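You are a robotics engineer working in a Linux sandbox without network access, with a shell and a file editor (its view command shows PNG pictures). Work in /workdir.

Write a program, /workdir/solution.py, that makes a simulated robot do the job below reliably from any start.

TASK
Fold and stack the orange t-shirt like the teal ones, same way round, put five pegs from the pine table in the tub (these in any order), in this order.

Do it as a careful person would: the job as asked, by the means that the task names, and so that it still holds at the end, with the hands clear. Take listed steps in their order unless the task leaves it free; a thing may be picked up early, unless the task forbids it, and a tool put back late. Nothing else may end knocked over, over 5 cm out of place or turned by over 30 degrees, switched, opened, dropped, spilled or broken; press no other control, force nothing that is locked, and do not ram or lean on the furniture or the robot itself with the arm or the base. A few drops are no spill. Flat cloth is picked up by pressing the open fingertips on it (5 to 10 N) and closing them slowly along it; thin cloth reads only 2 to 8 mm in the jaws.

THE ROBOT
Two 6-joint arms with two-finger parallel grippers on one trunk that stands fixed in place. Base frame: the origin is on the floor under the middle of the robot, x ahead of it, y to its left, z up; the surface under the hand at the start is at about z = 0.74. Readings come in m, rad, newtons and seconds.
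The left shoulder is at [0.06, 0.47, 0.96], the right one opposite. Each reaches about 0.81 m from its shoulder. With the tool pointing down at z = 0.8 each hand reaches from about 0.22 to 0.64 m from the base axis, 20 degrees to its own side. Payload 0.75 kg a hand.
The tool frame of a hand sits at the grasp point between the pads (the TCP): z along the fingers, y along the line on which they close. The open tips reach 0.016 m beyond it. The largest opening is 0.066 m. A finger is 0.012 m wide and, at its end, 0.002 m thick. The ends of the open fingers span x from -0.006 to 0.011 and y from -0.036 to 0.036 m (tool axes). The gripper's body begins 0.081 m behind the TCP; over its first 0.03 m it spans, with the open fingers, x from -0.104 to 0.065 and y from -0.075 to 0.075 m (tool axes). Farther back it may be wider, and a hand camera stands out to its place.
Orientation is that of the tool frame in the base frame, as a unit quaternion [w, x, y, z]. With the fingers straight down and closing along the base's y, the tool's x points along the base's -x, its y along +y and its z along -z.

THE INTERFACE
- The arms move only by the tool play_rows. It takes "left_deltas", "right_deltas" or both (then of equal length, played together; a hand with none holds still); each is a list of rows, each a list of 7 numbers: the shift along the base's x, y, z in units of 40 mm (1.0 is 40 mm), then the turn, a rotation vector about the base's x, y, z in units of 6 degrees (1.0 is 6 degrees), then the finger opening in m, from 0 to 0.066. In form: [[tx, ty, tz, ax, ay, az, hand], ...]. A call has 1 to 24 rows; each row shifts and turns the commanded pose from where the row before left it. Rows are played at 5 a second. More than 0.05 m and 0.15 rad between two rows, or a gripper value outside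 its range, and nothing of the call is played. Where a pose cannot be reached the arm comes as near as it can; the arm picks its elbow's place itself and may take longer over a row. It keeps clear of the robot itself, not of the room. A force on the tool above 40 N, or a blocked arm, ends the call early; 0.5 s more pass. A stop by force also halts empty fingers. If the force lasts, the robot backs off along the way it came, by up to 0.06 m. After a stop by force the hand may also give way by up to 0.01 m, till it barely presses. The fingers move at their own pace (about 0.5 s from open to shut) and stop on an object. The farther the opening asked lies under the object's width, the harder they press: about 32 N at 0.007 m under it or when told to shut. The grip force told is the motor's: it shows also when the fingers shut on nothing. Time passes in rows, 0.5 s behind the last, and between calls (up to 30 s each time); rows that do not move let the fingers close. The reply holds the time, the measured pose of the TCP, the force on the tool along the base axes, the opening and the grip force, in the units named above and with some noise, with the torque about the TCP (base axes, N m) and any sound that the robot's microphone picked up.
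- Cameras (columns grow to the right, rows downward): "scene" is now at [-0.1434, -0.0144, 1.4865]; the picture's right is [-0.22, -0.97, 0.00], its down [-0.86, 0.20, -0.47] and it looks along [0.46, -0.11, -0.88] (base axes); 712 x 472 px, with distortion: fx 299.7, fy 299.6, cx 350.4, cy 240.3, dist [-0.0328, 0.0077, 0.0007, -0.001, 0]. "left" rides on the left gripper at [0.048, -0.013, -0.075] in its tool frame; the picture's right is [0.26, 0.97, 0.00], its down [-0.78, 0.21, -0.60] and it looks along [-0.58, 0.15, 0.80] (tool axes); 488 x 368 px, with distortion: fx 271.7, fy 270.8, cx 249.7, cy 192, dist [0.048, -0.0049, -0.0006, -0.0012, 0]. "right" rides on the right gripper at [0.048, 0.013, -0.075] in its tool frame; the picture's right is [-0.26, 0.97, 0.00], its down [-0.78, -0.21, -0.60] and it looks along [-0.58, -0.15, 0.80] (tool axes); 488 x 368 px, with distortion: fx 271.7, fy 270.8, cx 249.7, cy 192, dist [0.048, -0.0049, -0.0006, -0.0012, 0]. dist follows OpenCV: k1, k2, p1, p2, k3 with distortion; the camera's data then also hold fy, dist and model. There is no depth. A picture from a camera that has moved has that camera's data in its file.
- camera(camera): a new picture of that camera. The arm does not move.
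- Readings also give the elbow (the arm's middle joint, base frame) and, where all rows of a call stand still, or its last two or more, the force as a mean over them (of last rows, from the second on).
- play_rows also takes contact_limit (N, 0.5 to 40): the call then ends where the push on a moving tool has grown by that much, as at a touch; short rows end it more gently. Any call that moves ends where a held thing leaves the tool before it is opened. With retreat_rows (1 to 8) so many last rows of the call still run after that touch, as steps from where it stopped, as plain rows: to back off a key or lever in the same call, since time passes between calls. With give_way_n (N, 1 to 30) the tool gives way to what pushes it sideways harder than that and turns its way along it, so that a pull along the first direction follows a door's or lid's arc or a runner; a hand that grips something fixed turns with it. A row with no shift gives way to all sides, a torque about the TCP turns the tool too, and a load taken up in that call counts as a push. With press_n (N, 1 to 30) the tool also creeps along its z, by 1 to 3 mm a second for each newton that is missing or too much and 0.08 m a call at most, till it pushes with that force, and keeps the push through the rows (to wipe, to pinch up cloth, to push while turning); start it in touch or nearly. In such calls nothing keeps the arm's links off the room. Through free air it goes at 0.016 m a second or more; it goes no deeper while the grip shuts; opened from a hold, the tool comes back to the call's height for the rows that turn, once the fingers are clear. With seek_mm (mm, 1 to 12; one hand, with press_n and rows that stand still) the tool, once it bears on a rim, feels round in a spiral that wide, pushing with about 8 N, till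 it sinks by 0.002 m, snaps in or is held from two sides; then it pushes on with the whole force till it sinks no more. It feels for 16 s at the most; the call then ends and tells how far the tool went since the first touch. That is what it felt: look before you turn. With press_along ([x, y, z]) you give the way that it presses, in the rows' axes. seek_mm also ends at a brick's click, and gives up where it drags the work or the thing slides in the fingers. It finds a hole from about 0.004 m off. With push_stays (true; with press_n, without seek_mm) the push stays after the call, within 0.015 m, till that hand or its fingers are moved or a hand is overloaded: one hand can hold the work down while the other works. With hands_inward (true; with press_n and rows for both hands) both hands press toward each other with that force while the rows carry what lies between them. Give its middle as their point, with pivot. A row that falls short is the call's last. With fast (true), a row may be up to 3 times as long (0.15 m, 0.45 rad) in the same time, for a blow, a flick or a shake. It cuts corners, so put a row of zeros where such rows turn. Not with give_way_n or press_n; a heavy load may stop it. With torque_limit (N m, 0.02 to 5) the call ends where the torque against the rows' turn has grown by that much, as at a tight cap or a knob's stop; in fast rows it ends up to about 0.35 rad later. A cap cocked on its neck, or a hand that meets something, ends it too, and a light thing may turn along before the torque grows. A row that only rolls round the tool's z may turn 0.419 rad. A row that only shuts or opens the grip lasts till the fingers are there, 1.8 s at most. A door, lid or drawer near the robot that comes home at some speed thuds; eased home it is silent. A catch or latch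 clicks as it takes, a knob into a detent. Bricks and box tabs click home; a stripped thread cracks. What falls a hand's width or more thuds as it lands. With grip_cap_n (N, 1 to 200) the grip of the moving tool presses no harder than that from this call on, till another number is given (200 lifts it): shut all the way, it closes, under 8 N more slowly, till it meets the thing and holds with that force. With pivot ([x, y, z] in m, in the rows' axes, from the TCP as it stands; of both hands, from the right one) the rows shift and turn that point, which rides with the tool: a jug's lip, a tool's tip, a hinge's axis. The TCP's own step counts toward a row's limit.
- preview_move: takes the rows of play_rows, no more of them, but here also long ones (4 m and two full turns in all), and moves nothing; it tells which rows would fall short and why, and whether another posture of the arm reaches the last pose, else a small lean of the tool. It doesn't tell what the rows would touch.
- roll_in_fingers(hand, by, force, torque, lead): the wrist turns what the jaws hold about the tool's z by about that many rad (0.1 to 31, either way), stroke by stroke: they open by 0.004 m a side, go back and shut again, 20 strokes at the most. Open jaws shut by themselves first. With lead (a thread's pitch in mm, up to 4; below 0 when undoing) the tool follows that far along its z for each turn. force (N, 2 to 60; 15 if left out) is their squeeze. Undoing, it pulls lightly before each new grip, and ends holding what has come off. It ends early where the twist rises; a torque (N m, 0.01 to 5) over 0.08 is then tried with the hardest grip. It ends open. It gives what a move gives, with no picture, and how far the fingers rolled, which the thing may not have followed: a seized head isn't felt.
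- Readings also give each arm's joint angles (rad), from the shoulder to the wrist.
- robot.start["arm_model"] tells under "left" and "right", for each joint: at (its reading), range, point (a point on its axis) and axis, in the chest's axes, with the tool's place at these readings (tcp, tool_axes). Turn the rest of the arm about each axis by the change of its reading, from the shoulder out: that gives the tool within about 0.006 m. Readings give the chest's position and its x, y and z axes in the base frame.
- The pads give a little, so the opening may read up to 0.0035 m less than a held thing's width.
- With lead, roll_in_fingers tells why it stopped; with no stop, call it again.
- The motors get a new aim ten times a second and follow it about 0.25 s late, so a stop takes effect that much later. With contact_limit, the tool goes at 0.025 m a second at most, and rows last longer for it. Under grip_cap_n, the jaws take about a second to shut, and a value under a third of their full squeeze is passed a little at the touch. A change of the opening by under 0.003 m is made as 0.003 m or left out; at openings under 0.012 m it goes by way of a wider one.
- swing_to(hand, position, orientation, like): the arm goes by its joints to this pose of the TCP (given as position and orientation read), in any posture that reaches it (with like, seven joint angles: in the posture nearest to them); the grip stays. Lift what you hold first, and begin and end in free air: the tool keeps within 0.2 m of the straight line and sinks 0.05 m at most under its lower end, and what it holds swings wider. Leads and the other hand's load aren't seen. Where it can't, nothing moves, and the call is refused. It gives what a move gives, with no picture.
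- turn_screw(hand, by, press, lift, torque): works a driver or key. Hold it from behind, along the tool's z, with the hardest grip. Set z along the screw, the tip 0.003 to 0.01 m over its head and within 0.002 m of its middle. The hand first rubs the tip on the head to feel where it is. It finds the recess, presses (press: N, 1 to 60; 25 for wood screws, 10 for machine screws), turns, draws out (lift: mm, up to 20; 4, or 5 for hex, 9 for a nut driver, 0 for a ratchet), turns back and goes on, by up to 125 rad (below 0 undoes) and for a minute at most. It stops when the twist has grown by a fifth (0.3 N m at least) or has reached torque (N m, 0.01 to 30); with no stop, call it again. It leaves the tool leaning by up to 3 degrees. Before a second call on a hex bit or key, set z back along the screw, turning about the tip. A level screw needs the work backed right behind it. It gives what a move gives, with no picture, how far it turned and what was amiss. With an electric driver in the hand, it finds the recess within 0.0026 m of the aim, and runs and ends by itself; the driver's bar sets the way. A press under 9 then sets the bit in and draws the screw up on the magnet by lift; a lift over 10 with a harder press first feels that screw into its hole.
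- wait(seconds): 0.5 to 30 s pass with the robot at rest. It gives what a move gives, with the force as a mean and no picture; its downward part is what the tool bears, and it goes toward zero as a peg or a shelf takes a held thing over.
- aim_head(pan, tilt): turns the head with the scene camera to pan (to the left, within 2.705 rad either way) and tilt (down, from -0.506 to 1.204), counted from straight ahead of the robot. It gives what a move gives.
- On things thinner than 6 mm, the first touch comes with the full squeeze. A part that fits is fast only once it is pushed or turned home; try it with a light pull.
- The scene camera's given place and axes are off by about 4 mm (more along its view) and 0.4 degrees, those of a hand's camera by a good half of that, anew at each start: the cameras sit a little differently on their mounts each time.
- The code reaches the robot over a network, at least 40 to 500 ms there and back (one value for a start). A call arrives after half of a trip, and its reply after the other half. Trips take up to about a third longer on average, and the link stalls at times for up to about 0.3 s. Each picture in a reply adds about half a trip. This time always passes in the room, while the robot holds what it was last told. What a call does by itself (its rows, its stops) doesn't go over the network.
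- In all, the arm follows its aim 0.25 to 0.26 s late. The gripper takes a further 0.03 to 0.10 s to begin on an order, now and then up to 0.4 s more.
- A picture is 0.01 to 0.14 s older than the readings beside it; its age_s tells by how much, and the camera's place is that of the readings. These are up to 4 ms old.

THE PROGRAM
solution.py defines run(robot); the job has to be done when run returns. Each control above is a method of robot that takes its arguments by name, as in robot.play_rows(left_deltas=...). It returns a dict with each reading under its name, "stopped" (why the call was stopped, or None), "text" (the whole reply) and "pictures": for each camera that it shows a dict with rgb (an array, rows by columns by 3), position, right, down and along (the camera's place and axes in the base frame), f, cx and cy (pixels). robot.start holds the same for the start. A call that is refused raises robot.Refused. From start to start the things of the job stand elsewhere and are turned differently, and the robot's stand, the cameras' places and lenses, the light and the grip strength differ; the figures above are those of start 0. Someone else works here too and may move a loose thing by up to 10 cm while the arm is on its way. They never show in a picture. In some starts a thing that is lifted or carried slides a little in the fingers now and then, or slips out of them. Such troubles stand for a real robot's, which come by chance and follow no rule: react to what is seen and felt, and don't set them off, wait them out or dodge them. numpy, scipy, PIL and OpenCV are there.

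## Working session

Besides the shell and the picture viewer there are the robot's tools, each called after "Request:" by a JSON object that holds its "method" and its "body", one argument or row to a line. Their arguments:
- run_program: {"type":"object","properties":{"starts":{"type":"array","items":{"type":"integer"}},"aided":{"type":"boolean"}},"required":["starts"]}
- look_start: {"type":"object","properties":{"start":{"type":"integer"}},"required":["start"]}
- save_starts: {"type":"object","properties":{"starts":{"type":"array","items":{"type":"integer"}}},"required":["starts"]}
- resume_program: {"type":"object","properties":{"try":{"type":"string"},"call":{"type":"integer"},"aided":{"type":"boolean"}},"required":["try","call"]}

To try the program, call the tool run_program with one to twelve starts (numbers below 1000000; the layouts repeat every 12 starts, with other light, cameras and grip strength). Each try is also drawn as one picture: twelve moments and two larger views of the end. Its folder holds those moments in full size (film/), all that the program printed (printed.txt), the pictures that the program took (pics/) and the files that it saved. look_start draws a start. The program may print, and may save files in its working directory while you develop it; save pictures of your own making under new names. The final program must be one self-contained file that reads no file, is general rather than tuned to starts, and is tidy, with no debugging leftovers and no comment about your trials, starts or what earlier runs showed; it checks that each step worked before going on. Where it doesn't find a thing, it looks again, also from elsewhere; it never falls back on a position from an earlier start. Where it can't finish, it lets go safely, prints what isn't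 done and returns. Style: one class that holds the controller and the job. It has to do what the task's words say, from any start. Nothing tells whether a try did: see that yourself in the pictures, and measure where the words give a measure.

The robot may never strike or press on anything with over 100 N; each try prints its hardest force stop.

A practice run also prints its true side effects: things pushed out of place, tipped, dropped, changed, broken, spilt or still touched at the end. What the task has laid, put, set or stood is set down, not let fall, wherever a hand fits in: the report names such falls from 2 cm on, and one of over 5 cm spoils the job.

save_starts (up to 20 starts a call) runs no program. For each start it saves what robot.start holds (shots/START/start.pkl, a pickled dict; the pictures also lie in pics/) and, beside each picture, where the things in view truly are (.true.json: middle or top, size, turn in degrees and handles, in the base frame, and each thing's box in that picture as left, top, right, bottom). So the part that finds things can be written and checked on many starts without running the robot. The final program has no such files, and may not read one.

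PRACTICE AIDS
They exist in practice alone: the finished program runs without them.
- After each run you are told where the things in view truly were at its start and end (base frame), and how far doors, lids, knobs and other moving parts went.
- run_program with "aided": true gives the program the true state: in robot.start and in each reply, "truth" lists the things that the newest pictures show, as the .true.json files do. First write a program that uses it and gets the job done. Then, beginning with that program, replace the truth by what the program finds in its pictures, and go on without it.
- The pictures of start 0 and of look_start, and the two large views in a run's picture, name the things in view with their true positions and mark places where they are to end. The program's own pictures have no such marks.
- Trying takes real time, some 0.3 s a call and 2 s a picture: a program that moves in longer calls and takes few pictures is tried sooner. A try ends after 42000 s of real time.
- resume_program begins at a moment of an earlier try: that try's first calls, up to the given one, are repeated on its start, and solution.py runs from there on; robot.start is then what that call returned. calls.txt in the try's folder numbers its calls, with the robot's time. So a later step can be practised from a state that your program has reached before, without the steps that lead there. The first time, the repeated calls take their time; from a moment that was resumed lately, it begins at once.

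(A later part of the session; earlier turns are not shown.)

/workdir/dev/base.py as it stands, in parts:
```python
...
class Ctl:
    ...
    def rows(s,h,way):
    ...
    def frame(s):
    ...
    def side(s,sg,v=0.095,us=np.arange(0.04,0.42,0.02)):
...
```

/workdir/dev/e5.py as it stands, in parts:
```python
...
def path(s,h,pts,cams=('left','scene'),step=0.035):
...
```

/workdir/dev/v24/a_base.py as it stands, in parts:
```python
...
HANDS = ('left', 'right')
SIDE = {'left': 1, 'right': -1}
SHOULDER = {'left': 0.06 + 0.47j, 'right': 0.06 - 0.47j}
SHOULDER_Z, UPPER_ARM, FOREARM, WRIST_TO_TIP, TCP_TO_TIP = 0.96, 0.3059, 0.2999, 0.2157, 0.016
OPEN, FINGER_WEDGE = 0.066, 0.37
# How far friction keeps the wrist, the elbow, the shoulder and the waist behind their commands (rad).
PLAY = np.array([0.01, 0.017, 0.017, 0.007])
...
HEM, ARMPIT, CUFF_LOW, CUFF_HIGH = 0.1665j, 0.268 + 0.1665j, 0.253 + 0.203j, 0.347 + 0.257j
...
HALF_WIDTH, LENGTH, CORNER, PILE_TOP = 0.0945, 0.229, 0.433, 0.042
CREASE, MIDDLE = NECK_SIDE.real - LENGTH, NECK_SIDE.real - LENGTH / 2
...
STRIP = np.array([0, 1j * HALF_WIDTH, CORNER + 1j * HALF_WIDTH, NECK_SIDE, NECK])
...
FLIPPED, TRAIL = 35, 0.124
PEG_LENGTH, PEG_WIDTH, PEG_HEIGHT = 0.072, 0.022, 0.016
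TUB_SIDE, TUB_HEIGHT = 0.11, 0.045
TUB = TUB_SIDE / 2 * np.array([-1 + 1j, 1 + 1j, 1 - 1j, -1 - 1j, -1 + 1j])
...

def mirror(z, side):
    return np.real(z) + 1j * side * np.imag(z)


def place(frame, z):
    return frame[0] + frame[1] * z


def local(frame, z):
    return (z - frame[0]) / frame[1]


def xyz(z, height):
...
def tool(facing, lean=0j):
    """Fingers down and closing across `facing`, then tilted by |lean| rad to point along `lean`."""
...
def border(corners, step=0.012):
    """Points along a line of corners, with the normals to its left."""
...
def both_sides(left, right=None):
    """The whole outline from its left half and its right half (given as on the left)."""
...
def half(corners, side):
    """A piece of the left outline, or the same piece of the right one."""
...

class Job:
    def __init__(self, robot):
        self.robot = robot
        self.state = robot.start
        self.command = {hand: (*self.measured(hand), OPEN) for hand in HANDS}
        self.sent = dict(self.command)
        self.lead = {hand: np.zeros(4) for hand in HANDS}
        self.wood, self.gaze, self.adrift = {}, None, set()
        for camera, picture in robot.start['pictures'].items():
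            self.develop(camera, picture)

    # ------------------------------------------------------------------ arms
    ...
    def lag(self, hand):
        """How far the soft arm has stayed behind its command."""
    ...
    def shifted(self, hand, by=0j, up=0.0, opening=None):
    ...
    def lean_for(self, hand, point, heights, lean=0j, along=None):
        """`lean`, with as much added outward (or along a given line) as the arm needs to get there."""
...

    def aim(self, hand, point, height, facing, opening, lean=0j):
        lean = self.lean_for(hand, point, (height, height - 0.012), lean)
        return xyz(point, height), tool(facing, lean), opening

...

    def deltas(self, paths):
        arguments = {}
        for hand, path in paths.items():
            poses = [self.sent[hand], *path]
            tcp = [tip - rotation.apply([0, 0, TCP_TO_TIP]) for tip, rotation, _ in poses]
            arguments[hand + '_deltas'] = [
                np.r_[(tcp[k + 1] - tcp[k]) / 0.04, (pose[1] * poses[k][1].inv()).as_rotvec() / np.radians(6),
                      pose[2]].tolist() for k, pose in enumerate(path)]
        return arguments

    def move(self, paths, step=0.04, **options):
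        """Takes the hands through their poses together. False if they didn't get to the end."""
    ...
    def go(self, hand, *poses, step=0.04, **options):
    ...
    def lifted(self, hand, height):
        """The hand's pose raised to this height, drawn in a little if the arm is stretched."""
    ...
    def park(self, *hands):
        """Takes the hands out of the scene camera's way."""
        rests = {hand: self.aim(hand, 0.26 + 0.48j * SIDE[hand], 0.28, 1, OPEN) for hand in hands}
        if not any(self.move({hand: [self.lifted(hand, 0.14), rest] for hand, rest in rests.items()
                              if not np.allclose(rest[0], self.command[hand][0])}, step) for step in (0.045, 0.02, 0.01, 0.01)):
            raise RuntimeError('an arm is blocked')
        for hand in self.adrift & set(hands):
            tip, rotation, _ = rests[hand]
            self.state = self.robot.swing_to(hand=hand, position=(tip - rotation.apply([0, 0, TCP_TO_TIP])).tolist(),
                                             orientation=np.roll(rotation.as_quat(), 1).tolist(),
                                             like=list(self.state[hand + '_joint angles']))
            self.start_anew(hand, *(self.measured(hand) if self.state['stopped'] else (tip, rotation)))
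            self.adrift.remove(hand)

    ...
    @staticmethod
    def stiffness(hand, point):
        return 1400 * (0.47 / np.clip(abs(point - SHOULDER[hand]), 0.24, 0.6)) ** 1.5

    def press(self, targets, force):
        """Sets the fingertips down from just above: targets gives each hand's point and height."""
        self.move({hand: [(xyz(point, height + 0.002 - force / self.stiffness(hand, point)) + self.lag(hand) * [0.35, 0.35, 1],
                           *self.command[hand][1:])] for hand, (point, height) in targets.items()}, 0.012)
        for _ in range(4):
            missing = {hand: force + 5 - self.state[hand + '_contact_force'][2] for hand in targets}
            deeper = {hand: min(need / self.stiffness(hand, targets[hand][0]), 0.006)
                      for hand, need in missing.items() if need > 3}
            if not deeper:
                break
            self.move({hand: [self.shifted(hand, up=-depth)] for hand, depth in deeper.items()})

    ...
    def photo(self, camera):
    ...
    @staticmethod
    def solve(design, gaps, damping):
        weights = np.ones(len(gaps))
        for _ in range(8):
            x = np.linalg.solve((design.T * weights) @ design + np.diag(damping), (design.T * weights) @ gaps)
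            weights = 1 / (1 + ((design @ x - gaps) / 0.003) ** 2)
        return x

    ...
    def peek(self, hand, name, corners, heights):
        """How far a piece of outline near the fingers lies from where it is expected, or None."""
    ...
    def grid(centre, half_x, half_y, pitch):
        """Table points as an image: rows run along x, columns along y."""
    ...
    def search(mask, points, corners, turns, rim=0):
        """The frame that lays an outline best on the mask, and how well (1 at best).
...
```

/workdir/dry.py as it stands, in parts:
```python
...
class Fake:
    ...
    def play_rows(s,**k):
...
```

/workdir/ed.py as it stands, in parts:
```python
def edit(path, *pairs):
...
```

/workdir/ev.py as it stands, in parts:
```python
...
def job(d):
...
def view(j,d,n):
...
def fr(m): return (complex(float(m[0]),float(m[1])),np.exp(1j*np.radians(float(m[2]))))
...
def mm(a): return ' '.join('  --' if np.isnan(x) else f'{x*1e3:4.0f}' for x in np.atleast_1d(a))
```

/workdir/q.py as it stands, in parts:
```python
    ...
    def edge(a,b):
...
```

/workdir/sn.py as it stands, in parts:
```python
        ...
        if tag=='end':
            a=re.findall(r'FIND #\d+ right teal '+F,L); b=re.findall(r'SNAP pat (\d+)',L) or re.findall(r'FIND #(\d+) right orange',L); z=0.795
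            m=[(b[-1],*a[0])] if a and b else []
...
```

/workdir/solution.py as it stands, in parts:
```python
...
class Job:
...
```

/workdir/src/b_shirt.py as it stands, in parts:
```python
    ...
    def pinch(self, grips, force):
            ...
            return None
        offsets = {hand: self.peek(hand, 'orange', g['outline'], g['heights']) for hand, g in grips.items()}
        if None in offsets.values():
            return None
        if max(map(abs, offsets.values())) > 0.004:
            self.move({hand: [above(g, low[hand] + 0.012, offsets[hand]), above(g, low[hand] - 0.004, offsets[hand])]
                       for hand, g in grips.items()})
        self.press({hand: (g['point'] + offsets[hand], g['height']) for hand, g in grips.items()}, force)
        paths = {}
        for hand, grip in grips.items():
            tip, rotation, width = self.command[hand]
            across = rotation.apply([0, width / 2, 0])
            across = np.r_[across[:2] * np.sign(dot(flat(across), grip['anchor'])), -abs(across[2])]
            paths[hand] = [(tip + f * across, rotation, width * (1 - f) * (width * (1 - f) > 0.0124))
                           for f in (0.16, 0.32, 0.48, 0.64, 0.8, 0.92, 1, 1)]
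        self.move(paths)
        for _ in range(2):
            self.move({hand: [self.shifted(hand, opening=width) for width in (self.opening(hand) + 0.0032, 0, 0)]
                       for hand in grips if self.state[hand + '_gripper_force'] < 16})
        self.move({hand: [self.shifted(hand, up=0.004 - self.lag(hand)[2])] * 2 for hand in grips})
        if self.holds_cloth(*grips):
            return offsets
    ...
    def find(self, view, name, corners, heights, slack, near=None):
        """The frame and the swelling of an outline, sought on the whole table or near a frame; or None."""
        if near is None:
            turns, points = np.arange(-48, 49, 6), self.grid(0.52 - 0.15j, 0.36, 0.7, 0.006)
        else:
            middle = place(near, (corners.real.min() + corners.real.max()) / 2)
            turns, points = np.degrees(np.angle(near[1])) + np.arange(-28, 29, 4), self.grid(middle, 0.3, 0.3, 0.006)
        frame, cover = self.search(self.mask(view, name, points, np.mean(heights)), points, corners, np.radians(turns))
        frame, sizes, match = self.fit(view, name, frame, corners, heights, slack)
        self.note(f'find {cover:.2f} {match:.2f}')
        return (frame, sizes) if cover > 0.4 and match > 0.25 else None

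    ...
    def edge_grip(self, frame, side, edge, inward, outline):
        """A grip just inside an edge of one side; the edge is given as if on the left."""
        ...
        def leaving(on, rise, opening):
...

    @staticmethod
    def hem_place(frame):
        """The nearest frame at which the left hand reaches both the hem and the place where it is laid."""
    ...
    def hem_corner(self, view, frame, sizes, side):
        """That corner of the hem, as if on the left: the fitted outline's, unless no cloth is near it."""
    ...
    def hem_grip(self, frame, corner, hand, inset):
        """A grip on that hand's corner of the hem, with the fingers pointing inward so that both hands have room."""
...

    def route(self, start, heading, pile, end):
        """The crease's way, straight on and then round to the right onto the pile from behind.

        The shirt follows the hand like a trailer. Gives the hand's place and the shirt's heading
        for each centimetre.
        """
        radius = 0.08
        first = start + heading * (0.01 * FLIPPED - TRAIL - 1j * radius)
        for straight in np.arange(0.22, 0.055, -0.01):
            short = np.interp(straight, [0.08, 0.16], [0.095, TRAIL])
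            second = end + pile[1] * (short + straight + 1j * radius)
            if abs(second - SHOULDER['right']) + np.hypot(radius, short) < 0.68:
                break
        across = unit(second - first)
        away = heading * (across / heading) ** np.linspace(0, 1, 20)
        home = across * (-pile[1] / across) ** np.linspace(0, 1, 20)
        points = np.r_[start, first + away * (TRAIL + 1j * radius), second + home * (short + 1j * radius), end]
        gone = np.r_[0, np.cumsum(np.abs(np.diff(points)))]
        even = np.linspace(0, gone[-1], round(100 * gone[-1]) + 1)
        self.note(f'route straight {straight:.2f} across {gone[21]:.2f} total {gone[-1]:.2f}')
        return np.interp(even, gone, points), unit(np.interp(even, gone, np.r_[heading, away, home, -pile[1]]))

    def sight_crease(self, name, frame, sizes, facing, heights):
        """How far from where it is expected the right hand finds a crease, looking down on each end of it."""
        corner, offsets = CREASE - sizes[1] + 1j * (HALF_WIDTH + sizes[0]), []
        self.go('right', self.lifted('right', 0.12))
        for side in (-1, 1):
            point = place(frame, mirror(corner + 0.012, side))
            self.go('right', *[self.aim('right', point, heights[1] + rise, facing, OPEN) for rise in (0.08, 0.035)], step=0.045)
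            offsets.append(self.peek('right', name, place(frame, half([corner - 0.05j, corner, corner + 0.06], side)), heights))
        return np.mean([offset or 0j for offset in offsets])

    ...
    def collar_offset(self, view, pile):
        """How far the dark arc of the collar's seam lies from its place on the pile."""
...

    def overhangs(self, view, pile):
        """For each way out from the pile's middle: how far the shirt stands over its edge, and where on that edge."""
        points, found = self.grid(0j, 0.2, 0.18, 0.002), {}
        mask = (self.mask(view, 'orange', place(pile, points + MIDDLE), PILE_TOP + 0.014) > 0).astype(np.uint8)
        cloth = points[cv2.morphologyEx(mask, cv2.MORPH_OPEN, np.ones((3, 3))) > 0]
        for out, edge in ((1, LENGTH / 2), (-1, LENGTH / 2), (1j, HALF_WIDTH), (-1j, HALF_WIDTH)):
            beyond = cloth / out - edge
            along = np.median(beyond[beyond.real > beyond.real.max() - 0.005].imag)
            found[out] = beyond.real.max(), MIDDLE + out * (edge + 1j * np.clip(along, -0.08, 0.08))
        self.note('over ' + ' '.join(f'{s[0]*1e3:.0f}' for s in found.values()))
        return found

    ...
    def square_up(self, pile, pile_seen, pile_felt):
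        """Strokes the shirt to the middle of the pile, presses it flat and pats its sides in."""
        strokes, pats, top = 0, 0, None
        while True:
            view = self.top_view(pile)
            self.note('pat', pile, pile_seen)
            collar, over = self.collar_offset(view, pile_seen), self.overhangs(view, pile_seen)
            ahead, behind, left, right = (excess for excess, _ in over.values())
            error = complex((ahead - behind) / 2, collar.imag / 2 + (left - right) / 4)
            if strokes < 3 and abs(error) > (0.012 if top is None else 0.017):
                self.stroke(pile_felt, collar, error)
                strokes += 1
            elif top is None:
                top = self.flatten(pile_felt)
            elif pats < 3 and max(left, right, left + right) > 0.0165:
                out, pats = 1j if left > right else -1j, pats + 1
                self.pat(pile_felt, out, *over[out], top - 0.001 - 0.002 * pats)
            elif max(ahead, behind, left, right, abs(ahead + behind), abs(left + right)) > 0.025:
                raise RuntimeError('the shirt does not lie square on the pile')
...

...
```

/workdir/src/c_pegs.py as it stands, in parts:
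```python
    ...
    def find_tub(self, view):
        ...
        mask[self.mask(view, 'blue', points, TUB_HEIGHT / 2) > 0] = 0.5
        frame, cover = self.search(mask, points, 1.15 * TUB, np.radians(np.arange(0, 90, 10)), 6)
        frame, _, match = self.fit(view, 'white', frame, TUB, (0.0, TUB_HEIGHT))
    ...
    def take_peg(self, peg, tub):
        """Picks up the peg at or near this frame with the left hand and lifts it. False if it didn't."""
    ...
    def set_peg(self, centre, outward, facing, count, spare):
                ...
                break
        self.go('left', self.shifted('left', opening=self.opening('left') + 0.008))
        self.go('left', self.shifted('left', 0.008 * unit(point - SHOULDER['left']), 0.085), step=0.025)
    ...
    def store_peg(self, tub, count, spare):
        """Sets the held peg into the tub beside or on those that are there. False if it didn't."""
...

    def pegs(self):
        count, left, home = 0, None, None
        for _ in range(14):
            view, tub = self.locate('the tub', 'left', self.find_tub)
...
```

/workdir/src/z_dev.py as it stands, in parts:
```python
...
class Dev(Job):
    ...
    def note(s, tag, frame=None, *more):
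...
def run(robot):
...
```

```bash
cd /workdir; python3 q.py 047 2>&1 | cut -c1-125; rm -f /tmp/e.png; RES=0.0016 python3 sn.py /tmp/e.png 047 all end 7; grep -E "SLIP|FIND.*teal|TEAL|PILE|over |collar" runs/047_start60/log.txt | cut -c1-120
```

```text
047 60  214  199   85   -2 |  -47   32   13   -3 |    3   15    2   10 |    3   33   31  -19 slips: [(tow, 3, r, 0.5)]
047 61  229  196   87    0 |   -3    3   -4   11 |    4    9    7    5 |    5    4   34    1 slips: [(tow, 4, r, 0.6)]
047 62  223  194   87   15 |    3   10    2   10 |    4    6   11    4 |   27   -8   36    5 slips: [(tow, 2, r, 0.5)]
047 65  221  202   84    5 |   -5    0    1   10 |    7    7    7   10 |   27   -2   34    4 slips: [(tow, 1, r, 0.2)]
047 68  233  204   73  -20 |   11   14  -22   44 |   19   13   20    7 |  -10  -34   42    5 slips: [(tow, 0, r, 0.9)]
047 69  224  179   88    7 |    1    7   22  -24 |    8   15    3    1 |  -11   -7   39    7 slips: [(tow, 1, r, 0.5)]
047 71  229  202   86   -7 |    1    9   11   12 |    3    9    7    5 |   -0   11   34    1 slips: [(tow, 4, r, 0.35)]
        224  199   86    0 |    1    9    2   10 |    4    9    7    5 |    3   -2   34    4
          6    8    5   10 |   17   10   13   19 |    5    3    6    3 |   15   19    3    8
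          L    W fill  rot | over: near far r l  | stick near far r l  | neck v,u top low
lay_over  #12 t=19/130 r tip=[0.54,-0.454,0.015] lag=[4,-2,3] L=1 F=[5,-1,-9] o=3.6 g=33 
lay_over  #13 t=22/167 r tip=[0.538,-0.239,0.024] lag=[7,1,3] L=33 F=[-20,-17,3] o=3.3 g=33 
lay_over  #14 t=24/179 r tip=[0.539,-0.237,0.027] lag=[6,-1,1] L=33 F=[-19,-16,2] o=11.9 g=0 
lay_over  #15 t=25/188 r tip=[0.55,-0.197,0.026] lag=[4,-1,5] L=31 F=[-12,-12,4] o=11.9 g=0 
lay_over  #16 t=27/190 r tip=[0.543,-0.184,0.083] lag=[9,5,16] L=31 F=[21,18,-6] o=50.2 g=0 
lay_over  #27 t=45/270 r tip=[0.496,-0.067,0.004] lag=[8,9,14] L=7 F=[14,12,-6] o=3.3 g=27 
lay_over  #28 t=48/304 r tip=[0.542,-0.266,0.026] lag=[4,3,2] L=35 F=[-18,-2,4] o=3.3 g=28 
lay_over  #29 t=50/316 r tip=[0.544,-0.265,0.03] lag=[2,3,-1] L=35 F=[-11,-1,5] o=11.6 g=0 
lay_over  #30 t=51/326 r tip=[0.559,-0.304,0.029] lag=[3,4,2] L=35 F=[-19,0,5] o=11.6 g=0 
lay_over  #31 t=53/332 r tip=[0.56,-0.322,0.091] lag=[3,2,8] L=36 F=[-1,1,-8] o=50.2 g=0 
   FIND #66 scene teal (0.011,-0.597)@-1.3 mid (0.349,-0.604) [-8.0, -7.0] 0.90 0.89
   FIND #68 right teal (0.022,-0.614)@1.3 mid (0.360,-0.606) [-7.0, -7.0] 0.77 0.94
   TEAL (0.346,-0.010,0.031) hand (0.601,0.472,0.098)
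   TEAL (0.346,-0.010,0.031) hand (0.685,-0.009,0.095)
   FIND #95 scene teal (0.011,-0.597)@-1.2 mid (0.349,-0.604) [-8.0, -7.0] 0.92 0.76
   TEAL (0.346,-0.010,0.031) hand (0.553,-0.071,0.094)
   SLIP 98 r 3 6
   TEAL (0.339,0.009,0.031) hand (0.481,-0.034,0.103)
   TEAL (0.311,0.011,0.031) hand (0.340,-0.003,0.313)
   NOTE #124 collar -0.011-0.032j 0.0126
   NOTE #124 over -4 15 -8 23
   TEAL (0.311,0.011,0.031) hand (0.340,-0.004,0.315)
   NOTE #131 collar 0.003-0.010j 0.0168
   NOTE #131 over 6 3 8 7
   TEAL (0.312,0.011,0.031) hand (0.342,-0.003,0.314)
   NOTE #144 collar 0.005-0.010j 0.0172
   NOTE #144 over 4 1 10 5
   PILE (0.312,0.011,0.031) -12.7
   PILE (0.302,0.016,0.010) -1.7
```

View /tmp/e.png

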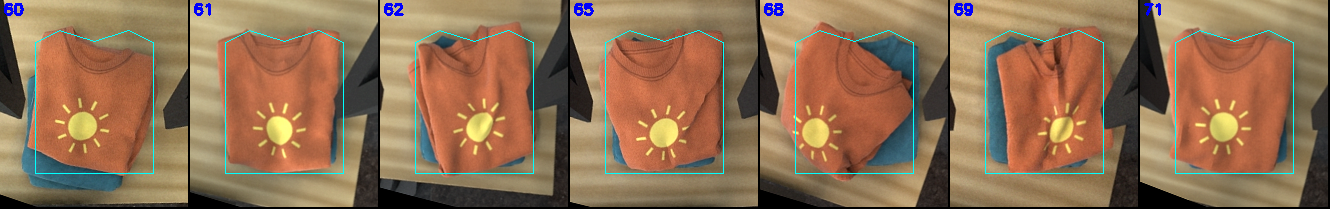

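```bash
cd /workdir && python3 - <<'E'
from ev import *
for d in sorted(glob.glob('runs/04[0267]_*'))+sorted(glob.glob('runs/039_*')):
    T=open(d+'/log.txt').read(); j=job(d); R=[]
    for n,*f in re.findall(r'SNAP pat (\d+) '+F,T):
        v=view(j,d,n); pile=fr(f); points=j.grid(0j,0.2,0.18,0.002)
        mask=(j.mask(v,'teal',place(pile,points+MIDDLE),PILE_TOP-0.008)>0).astype(np.uint8)
        c=np.r_[0,points[cv2.morphologyEx(mask,cv2.MORPH_OPEN,np.ones((3,3)))>0]]
        R.append([(c/o).real.max()-e for o,e in ((1, LENGTH / 2), (-1, LENGTH / 2), (1j, HALF_WIDTH), (-1j, HALF_WIDTH))])
    if R: print(d[5:].replace('start',''),mm(np.maximum(-0.009,np.max(R,axis=0))).replace('  ',' '),end='; ')
E
```

```text
Traceback (most recent call last):
  File "<stdin>", line 3, in <module>
  File "/workdir/ev.py", line 6, in job
    for c in ('scene','left','right'): j.develop(c,pic(f'{d}/pics/000_{c}.png'))
                                                   ~~~^^^^^^^^^^^^^^^^^^^^^^^^^
  File "/workdir/ev.py", line 9, in pic
    p=load(f); return {k:(np.array(v) if isinstance(v,list) else v) for k,v in p.items()}
  File "/workdir/lib.py", line 17, in load
    p=json.load(open(path.replace('.png','.json')))
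                ~~~~^^^^^^^^^^^^^^^^^^^^^^^^^^^^^^
FileNotFoundError: [Errno 2] No such file or directory: 'runs/040_start86/pics/000_scene.json'
```

```bash
cd /workdir && python3 - <<'E'
from ev import *
for d in sorted(glob.glob('runs/04[0267]_*'))+sorted(glob.glob('runs/03[789]_*')):
    if not os.path.exists(d+'/pics/000_scene.json'): continue
    T=open(d+'/log.txt').read(); j=job(d); R=[]
    for n,*f in re.findall(r'SNAP pat (\d+) '+F,T):
        v=view(j,d,n); pile=fr(f); points=j.grid(0j,0.2,0.18,0.002)
        mask=(j.mask(v,'teal',place(pile,points+MIDDLE),PILE_TOP-0.008)>0).astype(np.uint8)
        c=np.r_[0,points[cv2.morphologyEx(mask,cv2.MORPH_OPEN,np.ones((3,3)))>0]]
        R.append([(c/o).real.max()-e for o,e in ((1, LENGTH / 2), (-1, LENGTH / 2), (1j, HALF_WIDTH), (-1j, HALF_WIDTH))])
    if R: print(d[5:].replace('start',''),' '.join(mm(np.maximum(-0.009,np.max(R,axis=0))).split()),end='; ')
E
```

```text
042_100 -9 -9 -9 -9; 042_101 -9 -9 -9 -9; 042_102 -9 -9 -9 -9; 042_103 -9 -9 -9 -9; 042_104 -9 -9 -9 -9; 042_105 -9 -9 -9 -9; 042_106 -9 -9 -9 -9; 042_107 -9 -9 -9 -9; 042_96 -9 -9 -9 -9; 042_97 -8 -9 -9 -9; 042_98 -9 -9 -9 -9; 042_99 -9 -9 -9 -7; 046_60 -9 -9 -9 -9; 046_61 -8 -9 -9 -9; 046_62 -8 -9 -9 -9; 046_63 -9 -9 -9 -9; 046_64 -9 -9 -9 -9; 046_67 -9 -9 -9 -9; 047_60 -9 35 28 -9; 047_61 -9 -9 -9 -7; 047_62 -6 -7 -6 -5; 047_65 -9 -7 -8 -9; 047_68 -4 -7 -8 13; 047_69 -6 -7 -0 -9; 047_71 -9 -9 -9 -7; 
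```

```bash
cd /workdir && mkdir -p dev/v25 && cp src/[a-c]_*.py src/z_dev.py dev/v25/ && python3 - <<'E'
from ed import edit
edit('src/b_shirt.py',
 ("    def overhangs(self, view, pile):", "        for out, edge in"),
 '''    def overhangs(self, view, name, pile, height):
        """For each way out from the pile's middle: how far that colour stands over its edge, and where on the edge."""
        points, found = self.grid(0j, 0.2, 0.18, 0.002), {}
        mask = (self.mask(view, name, place(pile, points + MIDDLE), height) > 0).astype(np.uint8)
        cloth = np.r_[0, points[cv2.morphologyEx(mask, cv2.MORPH_OPEN, np.ones((3, 3))) > 0]]
''',
 "        self.note('over ' + ", "        self.note(f'over {name} ' + ",
 """            self.note('pat', pile, pile_seen)
            collar, over = self.collar_offset(view, pile_seen), self.overhangs(view, pile_seen)
""", """            showing = self.overhangs(view, 'teal', pile_seen, PILE_TOP - 0.008)
            pushed = sum(out * (excess + 0.005) for out, (excess, _) in showing.items() if excess > 0.008)
            pile_seen, pile_felt = [(place(frame, pushed), frame[1]) for frame in (pile_seen, pile_felt)]
            self.note('pat', self.pile, pile_seen)
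            collar = self.collar_offset(view, pile_seen)
            over = self.overhangs(view, 'orange', pile_seen, PILE_TOP + 0.014)
""")
E
sed -i "s/self.note('pat', self.pile, pile_seen)/self.note('pat', pile, pile_seen)/" src/b_shirt.py
cat > mkfinal.py <<'E'
import glob
s=''.join(open(a).read() for a in sorted(glob.glob('src/[a-d]_*.py')))
s=''.join(l for l in s.splitlines(True) if 'self.note(' not in l).rstrip()+'\n\n\ndef run(robot):\n    Job(robot).run()\n'
compile(s,'s','exec'); open('solution.py','w').write(s)
for i,l in enumerate(s.split('\n'),1):
    if len(l)>120: print(i,len(l),l)
print(s.count('\n'),'lines')
E
python3 mkfinal.py; python3 -m pyflakes solution.py 2>&1 | head; python3 - <<'E'
import ast,re
s=open('/workdir/solution.py').read(); t=ast.parse(s)
names=[n.name for n in ast.walk(t) if isinstance(n,ast.FunctionDef)]+[n.id for b in t.body if isinstance(b,ast.Assign) for n in ast.walk(b) if isinstance(n,ast.Name) and isinstance(n.ctx,ast.Store)]
print([n for n in names if len(re.findall(r'\b'+n+r'\b',s))<2])
for f in ast.walk(t):
    if isinstance(f,ast.FunctionDef):
        st={n.id for n in ast.walk(f) if isinstance(n,ast.Name) and isinstance(n.ctx,ast.Store)}|{a.arg for a in f.args.args}
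        ld={n.id for n in ast.walk(f) if isinstance(n,ast.Name) and isinstance(n.ctx,ast.Load)}
        if st-ld-{'_'}: print(f.name,st-ld-{'_'})
E
```

```text
237 125             self.state = self.robot.play_rows(**self.deltas({h: [row[h][1] for row in rows[:24]] for h in paths}), **options)
277 128                               if not np.allclose(rest[0], self.command[hand][0])}, step) for step in (0.045, 0.02, 0.01, 0.01)):
305 127         self.move({hand: [(xyz(point, height + 0.002 - force / self.stiffness(hand, point)) + self.lag(hand) * [0.35, 0.35, 1],
325 122         return dict(picture, camera=camera, tone=np.dstack([red - red0, blue - blue0, light / light0]).astype(np.float32))
600 126         return self.edge_grip(frame, side, (CUFF_LOW + CUFF_HIGH) / 2, 0.5 - 0.866j, [0.2 + HEM, ARMPIT, CUFF_LOW, CUFF_HIGH])
643 121         self.go('right', leaving(0.008, 0.012, 0.03), leaving(0.016, 0.024, 0.05), leaving(0.02, 0.07, 0.05), step=0.025)
703 124         grips = {hand: self.hem_grip(frame, self.hem_corner(view, frame, sizes, SIDE[hand]), hand, inset) for hand in HANDS}
730 125         shoulders, normals = border(place(frame, both_sides(STRIP[1:] + [0.33 + 1j * sizes[0], 1j * sizes[0], 0, 0])), 0.005)
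796 128             self.go('right', *[self.aim('right', point, heights[1] + rise, facing, OPEN) for rise in (0.08, 0.035)], step=0.045)
797 128             offsets.append(self.peek('right', name, place(frame, half([corner - 0.05j, corner, corner + 0.06], side)), heights))
806 129                     lean=self.lean_for('right', point, (-0.015, 0.08)), outline=place(frame, middle + np.array([-0.06j, 0.06j])))
1031 124             return xyz(peg[0], height), tool(facing, self.lean_for('left', peg[0], (-0.015, 0.06), clear_of_trunk)), opening
1076 128             if (above < 0.003 or not self.go('left', self.shifted('left', up=-max(above - 0.013, min(above, 0.013))), step=0.02)
1088 133             self.go('left', self.aim('left', tub[0] + 0.055 * facing - 0.02 * outward, 0.105, facing, 0, 0.25 * outward), step=0.045)
1091 143             offset, seen = self.offset(self.photo('left'), 'white', *border(place((tub[0], facing), TUB[:4]), 0.005), (0.0, TUB_HEIGHT), 0.035)
1111 137             stored = self.take_peg(min(loose, key=lambda peg: abs(peg[0] - SHOULDER['left'])), tub) and self.store_peg(tub, count, spare)
1137 lines
python3.13: No module named pyflakes
['__init__', 'PEG_WIDTH']
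packet_slack {'points'}
route {'self'}
find_tub {'cover'}
```

```bash
cd /workdir && cat dry.py && cp solution.py /tmp/before.py
```

```text
# dry run against a fake robot: catches code errors and row-limit / reach problems
import sys,pickle,numpy as np,os
from scipy.spatial.transform import Rotation as Rot
src=open('solution.py').read(); os.chdir('/tmp')
class Fake:
    class Refused(Exception): pass
    def __init__(s,n): s.start=pickle.load(open(f'/workdir/shots/{n}/start.pkl','rb')); s.r=dict(s.start); s.rows=0
    def play_rows(s,**k):
        s.r=dict(s.r)
        for h in ('left','right'):
            rows=k.get(h+'_deltas')
            if rows is None: continue
            assert 1<=len(rows)<=24; s.rows+=len(rows)
            p=np.array(s.r[h+'_position']); q=s.r[h+'_orientation']; R=Rot.from_quat([*q[1:],q[0]])
            for r in rows:
                d=np.array(r[:3])*0.04; a=np.array(r[3:6])*np.radians(6); assert np.linalg.norm(d)<=0.05 and np.linalg.norm(a)<=0.15 and 0<=r[6]<=0.066,r
                p=p+d; R=Rot.from_rotvec(a)*R
                w=p-R.apply([0,0,0.1997])-[0.06,0.47*(1 if h=='left' else -1),0.96]; n=np.linalg.norm(w)
                if n>0.6 or np.arccos(w[2]/n)-np.arccos((0.3059**2+n*n-0.2999**2)/(2*0.3059*n))>1.415: print('   reach',h,p.round(3),n.round(3),sys._getframe(4).f_code.co_name,sys._getframe(5).f_code.co_name)
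            q=R.as_quat(); s.r.update({h+'_position':p.tolist(),h+'_orientation':[q[3],*q[:3]],h+'_opening':max(r[6],s.thick),h+'_contact_force':[0,0,14]})
        return s.r
    thick=0.012
    def preview_move(s,**k): return dict(text='every row is in reach')
    def camera(s,camera): return s.start
    def __getattr__(s,n): return lambda **k: s.r
for n in map(int,sys.argv[1].split(',')):
    g={}; exec(src,g); f=Fake(n)
    g['Job'].peek=lambda *a,**k: 0.002+0j
    J=g['Job']; sg=J.stray_grip; cnt=[0]
    def stray(self,*a):
        cnt[0]+=1; return sg(self,*a) if cnt[0]==1 else None
    J.stray_grip=stray; J.find_packet=lambda self,view,near,base=0: (near,np.zeros(2))
    fp=J.find_pile; J.find_pile=lambda self,view,near=None: (near,np.zeros(2)) if near else fp(self,view) or ((0.1-0.55j,1),np.zeros(2))
    fs=J.find_shirt; J.find_shirt=lambda self,view,folded: fs(self,view,set())
    J.collar_offset=lambda *a: 0.03j; J.overhangs=lambda *a: {o:(0.02,0.3375+0.1*o) for o in (1,-1,1j,-1j)}; J.find_tub=lambda self,view: (0.74+0.27j,np.exp(0.1j))
    g['run'](f); print(n,'rows',f.rows)
```

```bash
cd /workdir && python3 - <<'E'
from ed import edit
edit('dry.py', "        s.r=dict(s.r)\n", "        s.r=dict(s.r); s.trace=hash((s.__dict__.get('trace',0),tuple(np.round(np.concatenate([np.ravel(v) for v in k.values()]),6))))\n",
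 "print(n,'rows',f.rows)", "print(n,'rows',f.rows,f.trace)",
 "J.overhangs=lambda *a: {o:(0.02,", "J.overhangs=lambda *a: {o:(0.02*(a[2]=='orange'),")
E
python3 dry.py 0,3,5,8 > /tmp/t0.txt; cat /tmp/t0.txt | grep rows
python3 - <<'E'
from ed import edit
edit('src/a_base.py',
 "PEG_LENGTH, PEG_WIDTH, PEG_HEIGHT = 0.072, 0.022, 0.016", "PEG_LENGTH, PEG_HEIGHT = 0.072, 0.016",
 "OPEN, FINGER_WEDGE = 0.066, 0.37\n", "# The widest opening (m), and the angle at which a finger thickens behind its tip (rad).\nOPEN, FINGER_WEDGE = 0.066, 0.37\n",
 "def mirror(z, side):\n", 'def mirror(z, side):\n    """A point given as on the left, taken to that side."""\n',
 "def place(frame, z):\n", 'def place(frame, z):\n    """From the frame to the table."""\n',
 "def local(frame, z):\n", 'def local(frame, z):\n    """From the table to the frame."""\n',
 "class Job:\n", 'class Job:\n    """The controller of arms and cameras, and the steps of the job."""\n\n',
 """            self.state = self.robot.play_rows(**self.deltas({h: [row[h][1] for row in rows[:24]] for h in paths}), **options)
""", """            batch = {hand: [row[hand][1] for row in rows[:24]] for hand in paths}
            self.state = self.robot.play_rows(**self.deltas(batch), **options)
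""",
 "    def deltas(self, paths):\n", '    def deltas(self, paths):\n        """The arguments of play_rows for these poses."""\n',
 "    def aim(self, hand, point, height, facing, opening, lean=0j):\n", '    def aim(self, hand, point, height, facing, opening, lean=0j):\n        """A pose that the arm can reach, with the fingertips at that place."""\n',
 ("        if not any(self.move({hand: [self.lifted(hand, 0.14), rest]", "        for hand in self.adrift"),
 """        for step in (0.045, 0.02, 0.01, 0.01):
            away = [hand for hand in hands if not np.allclose(rests[hand][0], self.command[hand][0])]
            if self.move({hand: [self.lifted(hand, 0.14), rests[hand]] for hand in away}, step):
                break
        else:
            raise RuntimeError('an arm is blocked')
""",
 "    def stiffness(hand, point):\n", '    def stiffness(hand, point):\n        """How hard the arm presses down there for each metre that its command lies deeper."""\n',
 ("        self.move({hand: [(xyz(point, height + 0.002 - force", "        for _ in range(4):"),
 """        paths = {}
        for hand, (point, height) in targets.items():
            tip = xyz(point, height + 0.002 - force / self.stiffness(hand, point))
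            paths[hand] = [(tip + self.lag(hand) * [0.35, 0.35, 1], *self.command[hand][1:])]
        self.move(paths, 0.012)
""",
 """        return dict(picture, camera=camera, tone=np.dstack([red - red0, blue - blue0, light / light0]).astype(np.float32))
""", """        tone = np.dstack([red - red0, blue - blue0, light / light0])
        return dict(picture, camera=camera, tone=tone.astype(np.float32))
""",
 "    def solve(design, gaps, damping):\n", '    def solve(design, gaps, damping):\n        """Damped least squares that gives little weight to outliers."""\n',
)
edit('src/b_shirt.py',
 """        return self.edge_grip(frame, side, (CUFF_LOW + CUFF_HIGH) / 2, 0.5 - 0.866j, [0.2 + HEM, ARMPIT, CUFF_LOW, CUFF_HIGH])
""", """        outline = [0.2 + HEM, ARMPIT, CUFF_LOW, CUFF_HIGH]
        return self.edge_grip(frame, side, (CUFF_LOW + CUFF_HIGH) / 2, 0.5 - 0.866j, outline)
""",
 """        self.go('right', leaving(0.008, 0.012, 0.03), leaving(0.016, 0.024, 0.05), leaving(0.02, 0.07, 0.05), step=0.025)
""", """        self.go('right', leaving(0.008, 0.012, 0.03), leaving(0.016, 0.024, 0.05), leaving(0.02, 0.07, 0.05),
                step=0.025)
""",
 """        grips = {hand: self.hem_grip(frame, self.hem_corner(view, frame, sizes, SIDE[hand]), hand, inset) for hand in HANDS}
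""", """        grips = {hand: self.hem_grip(frame, self.hem_corner(view, frame, sizes, SIDE[hand]), hand, inset)
                 for hand in HANDS}
""",
 """        shoulders, normals = border(place(frame, both_sides(STRIP[1:] + [0.33 + 1j * sizes[0], 1j * sizes[0], 0, 0])), 0.005)
""", """        upper_end = both_sides(STRIP[1:] + [0.33 + 1j * sizes[0], 1j * sizes[0], 0, 0])
        shoulders, normals = border(place(frame, upper_end), 0.005)
""",
 ("            self.go('right', *[self.aim('right', point, heights[1] + rise", "        return np.mean([offset"),
 """            poses = [self.aim('right', point, heights[1] + rise, facing, OPEN) for rise in (0.08, 0.035)]
            self.go('right', *poses, step=0.045)
            outline = place(frame, half([corner - 0.05j, corner, corner + 0.06], side))
            offsets.append(self.peek('right', name, outline, heights))
""",
 """(-0.015, 0.08)), outline=place(frame, middle""", """(-0.015, 0.08)),
                    outline=place(frame, middle""",
 "    def route(self, start, heading, pile, end):", "    @staticmethod\n    def route(start, heading, pile, end):",
 "        self.note(f'route straight {straight:.2f} across {gone[21]:.2f} total {gone[-1]:.2f}')\n", "",
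)
edit('src/c_pegs.py',
 """            return xyz(peg[0], height), tool(facing, self.lean_for('left', peg[0], (-0.015, 0.06), clear_of_trunk)), opening
""", """            lean = self.lean_for('left', peg[0], (-0.015, 0.06), clear_of_trunk)
            return xyz(peg[0], height), tool(facing, lean), opening
""",
 ("            if (above < 0.003 or not", "        self.go('left', self.shifted('left', opening=self.opening"),
 """            drop = max(above - 0.013, min(above, 0.013))
            if (above < 0.003 or not self.go('left', self.shifted('left', up=-drop), step=0.02)
                    or self.state['left_contact_force'][2] > max(push, 4) + 3):
                break
""",
 """            self.go('left', self.aim('left', tub[0] + 0.055 * facing - 0.02 * outward, 0.105, facing, 0, 0.25 * outward), step=0.045)
""", """            lookout = tub[0] + 0.055 * facing - 0.02 * outward
            self.go('left', self.aim('left', lookout, 0.105, facing, 0, 0.25 * outward), step=0.045)
""",
 """            offset, seen = self.offset(self.photo('left'), 'white', *border(place((tub[0], facing), TUB[:4]), 0.005), (0.0, TUB_HEIGHT), 0.035)
""", """            walls = border(place((tub[0], facing), TUB[:4]), 0.005)
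            offset, seen = self.offset(self.photo('left'), 'white', *walls, (0.0, TUB_HEIGHT), 0.035)
""",
 """            stored = self.take_peg(min(loose, key=lambda peg: abs(peg[0] - SHOULDER['left'])), tub) and self.store_peg(tub, count, spare)
""", """            nearest = min(loose, key=lambda peg: abs(peg[0] - SHOULDER['left']))
            stored = self.take_peg(nearest, tub) and self.store_peg(tub, count, spare)
""",
 "        frame, cover = self.search(mask, points, 1.15", "        frame, _ = self.search(mask, points, 1.15",
 "{cover:.2f} ", "",
 "    def pegs(self):\n", '    def pegs(self):\n        """Moves pegs into the tub till five are in; one that turns up beside it again doesn\'t count."""\n',
)
E
python3 mkfinal.py; python3 dry.py 0,3,5,8 > /tmp/t1.txt; diff /tmp/t0.txt /tmp/t1.txt && echo same; grep -n "print(\|open(\|truth\|note" solution.py
```

```text
0 rows 1597 -4154775768752346830
3 rows 1650 -5712327053481183993
5 rows 1422 1455052418854660339
8 rows 1609 -7962166321902151439
1169 lines
same
1165:                print(f'Not done: {name}; {trouble}.')
```

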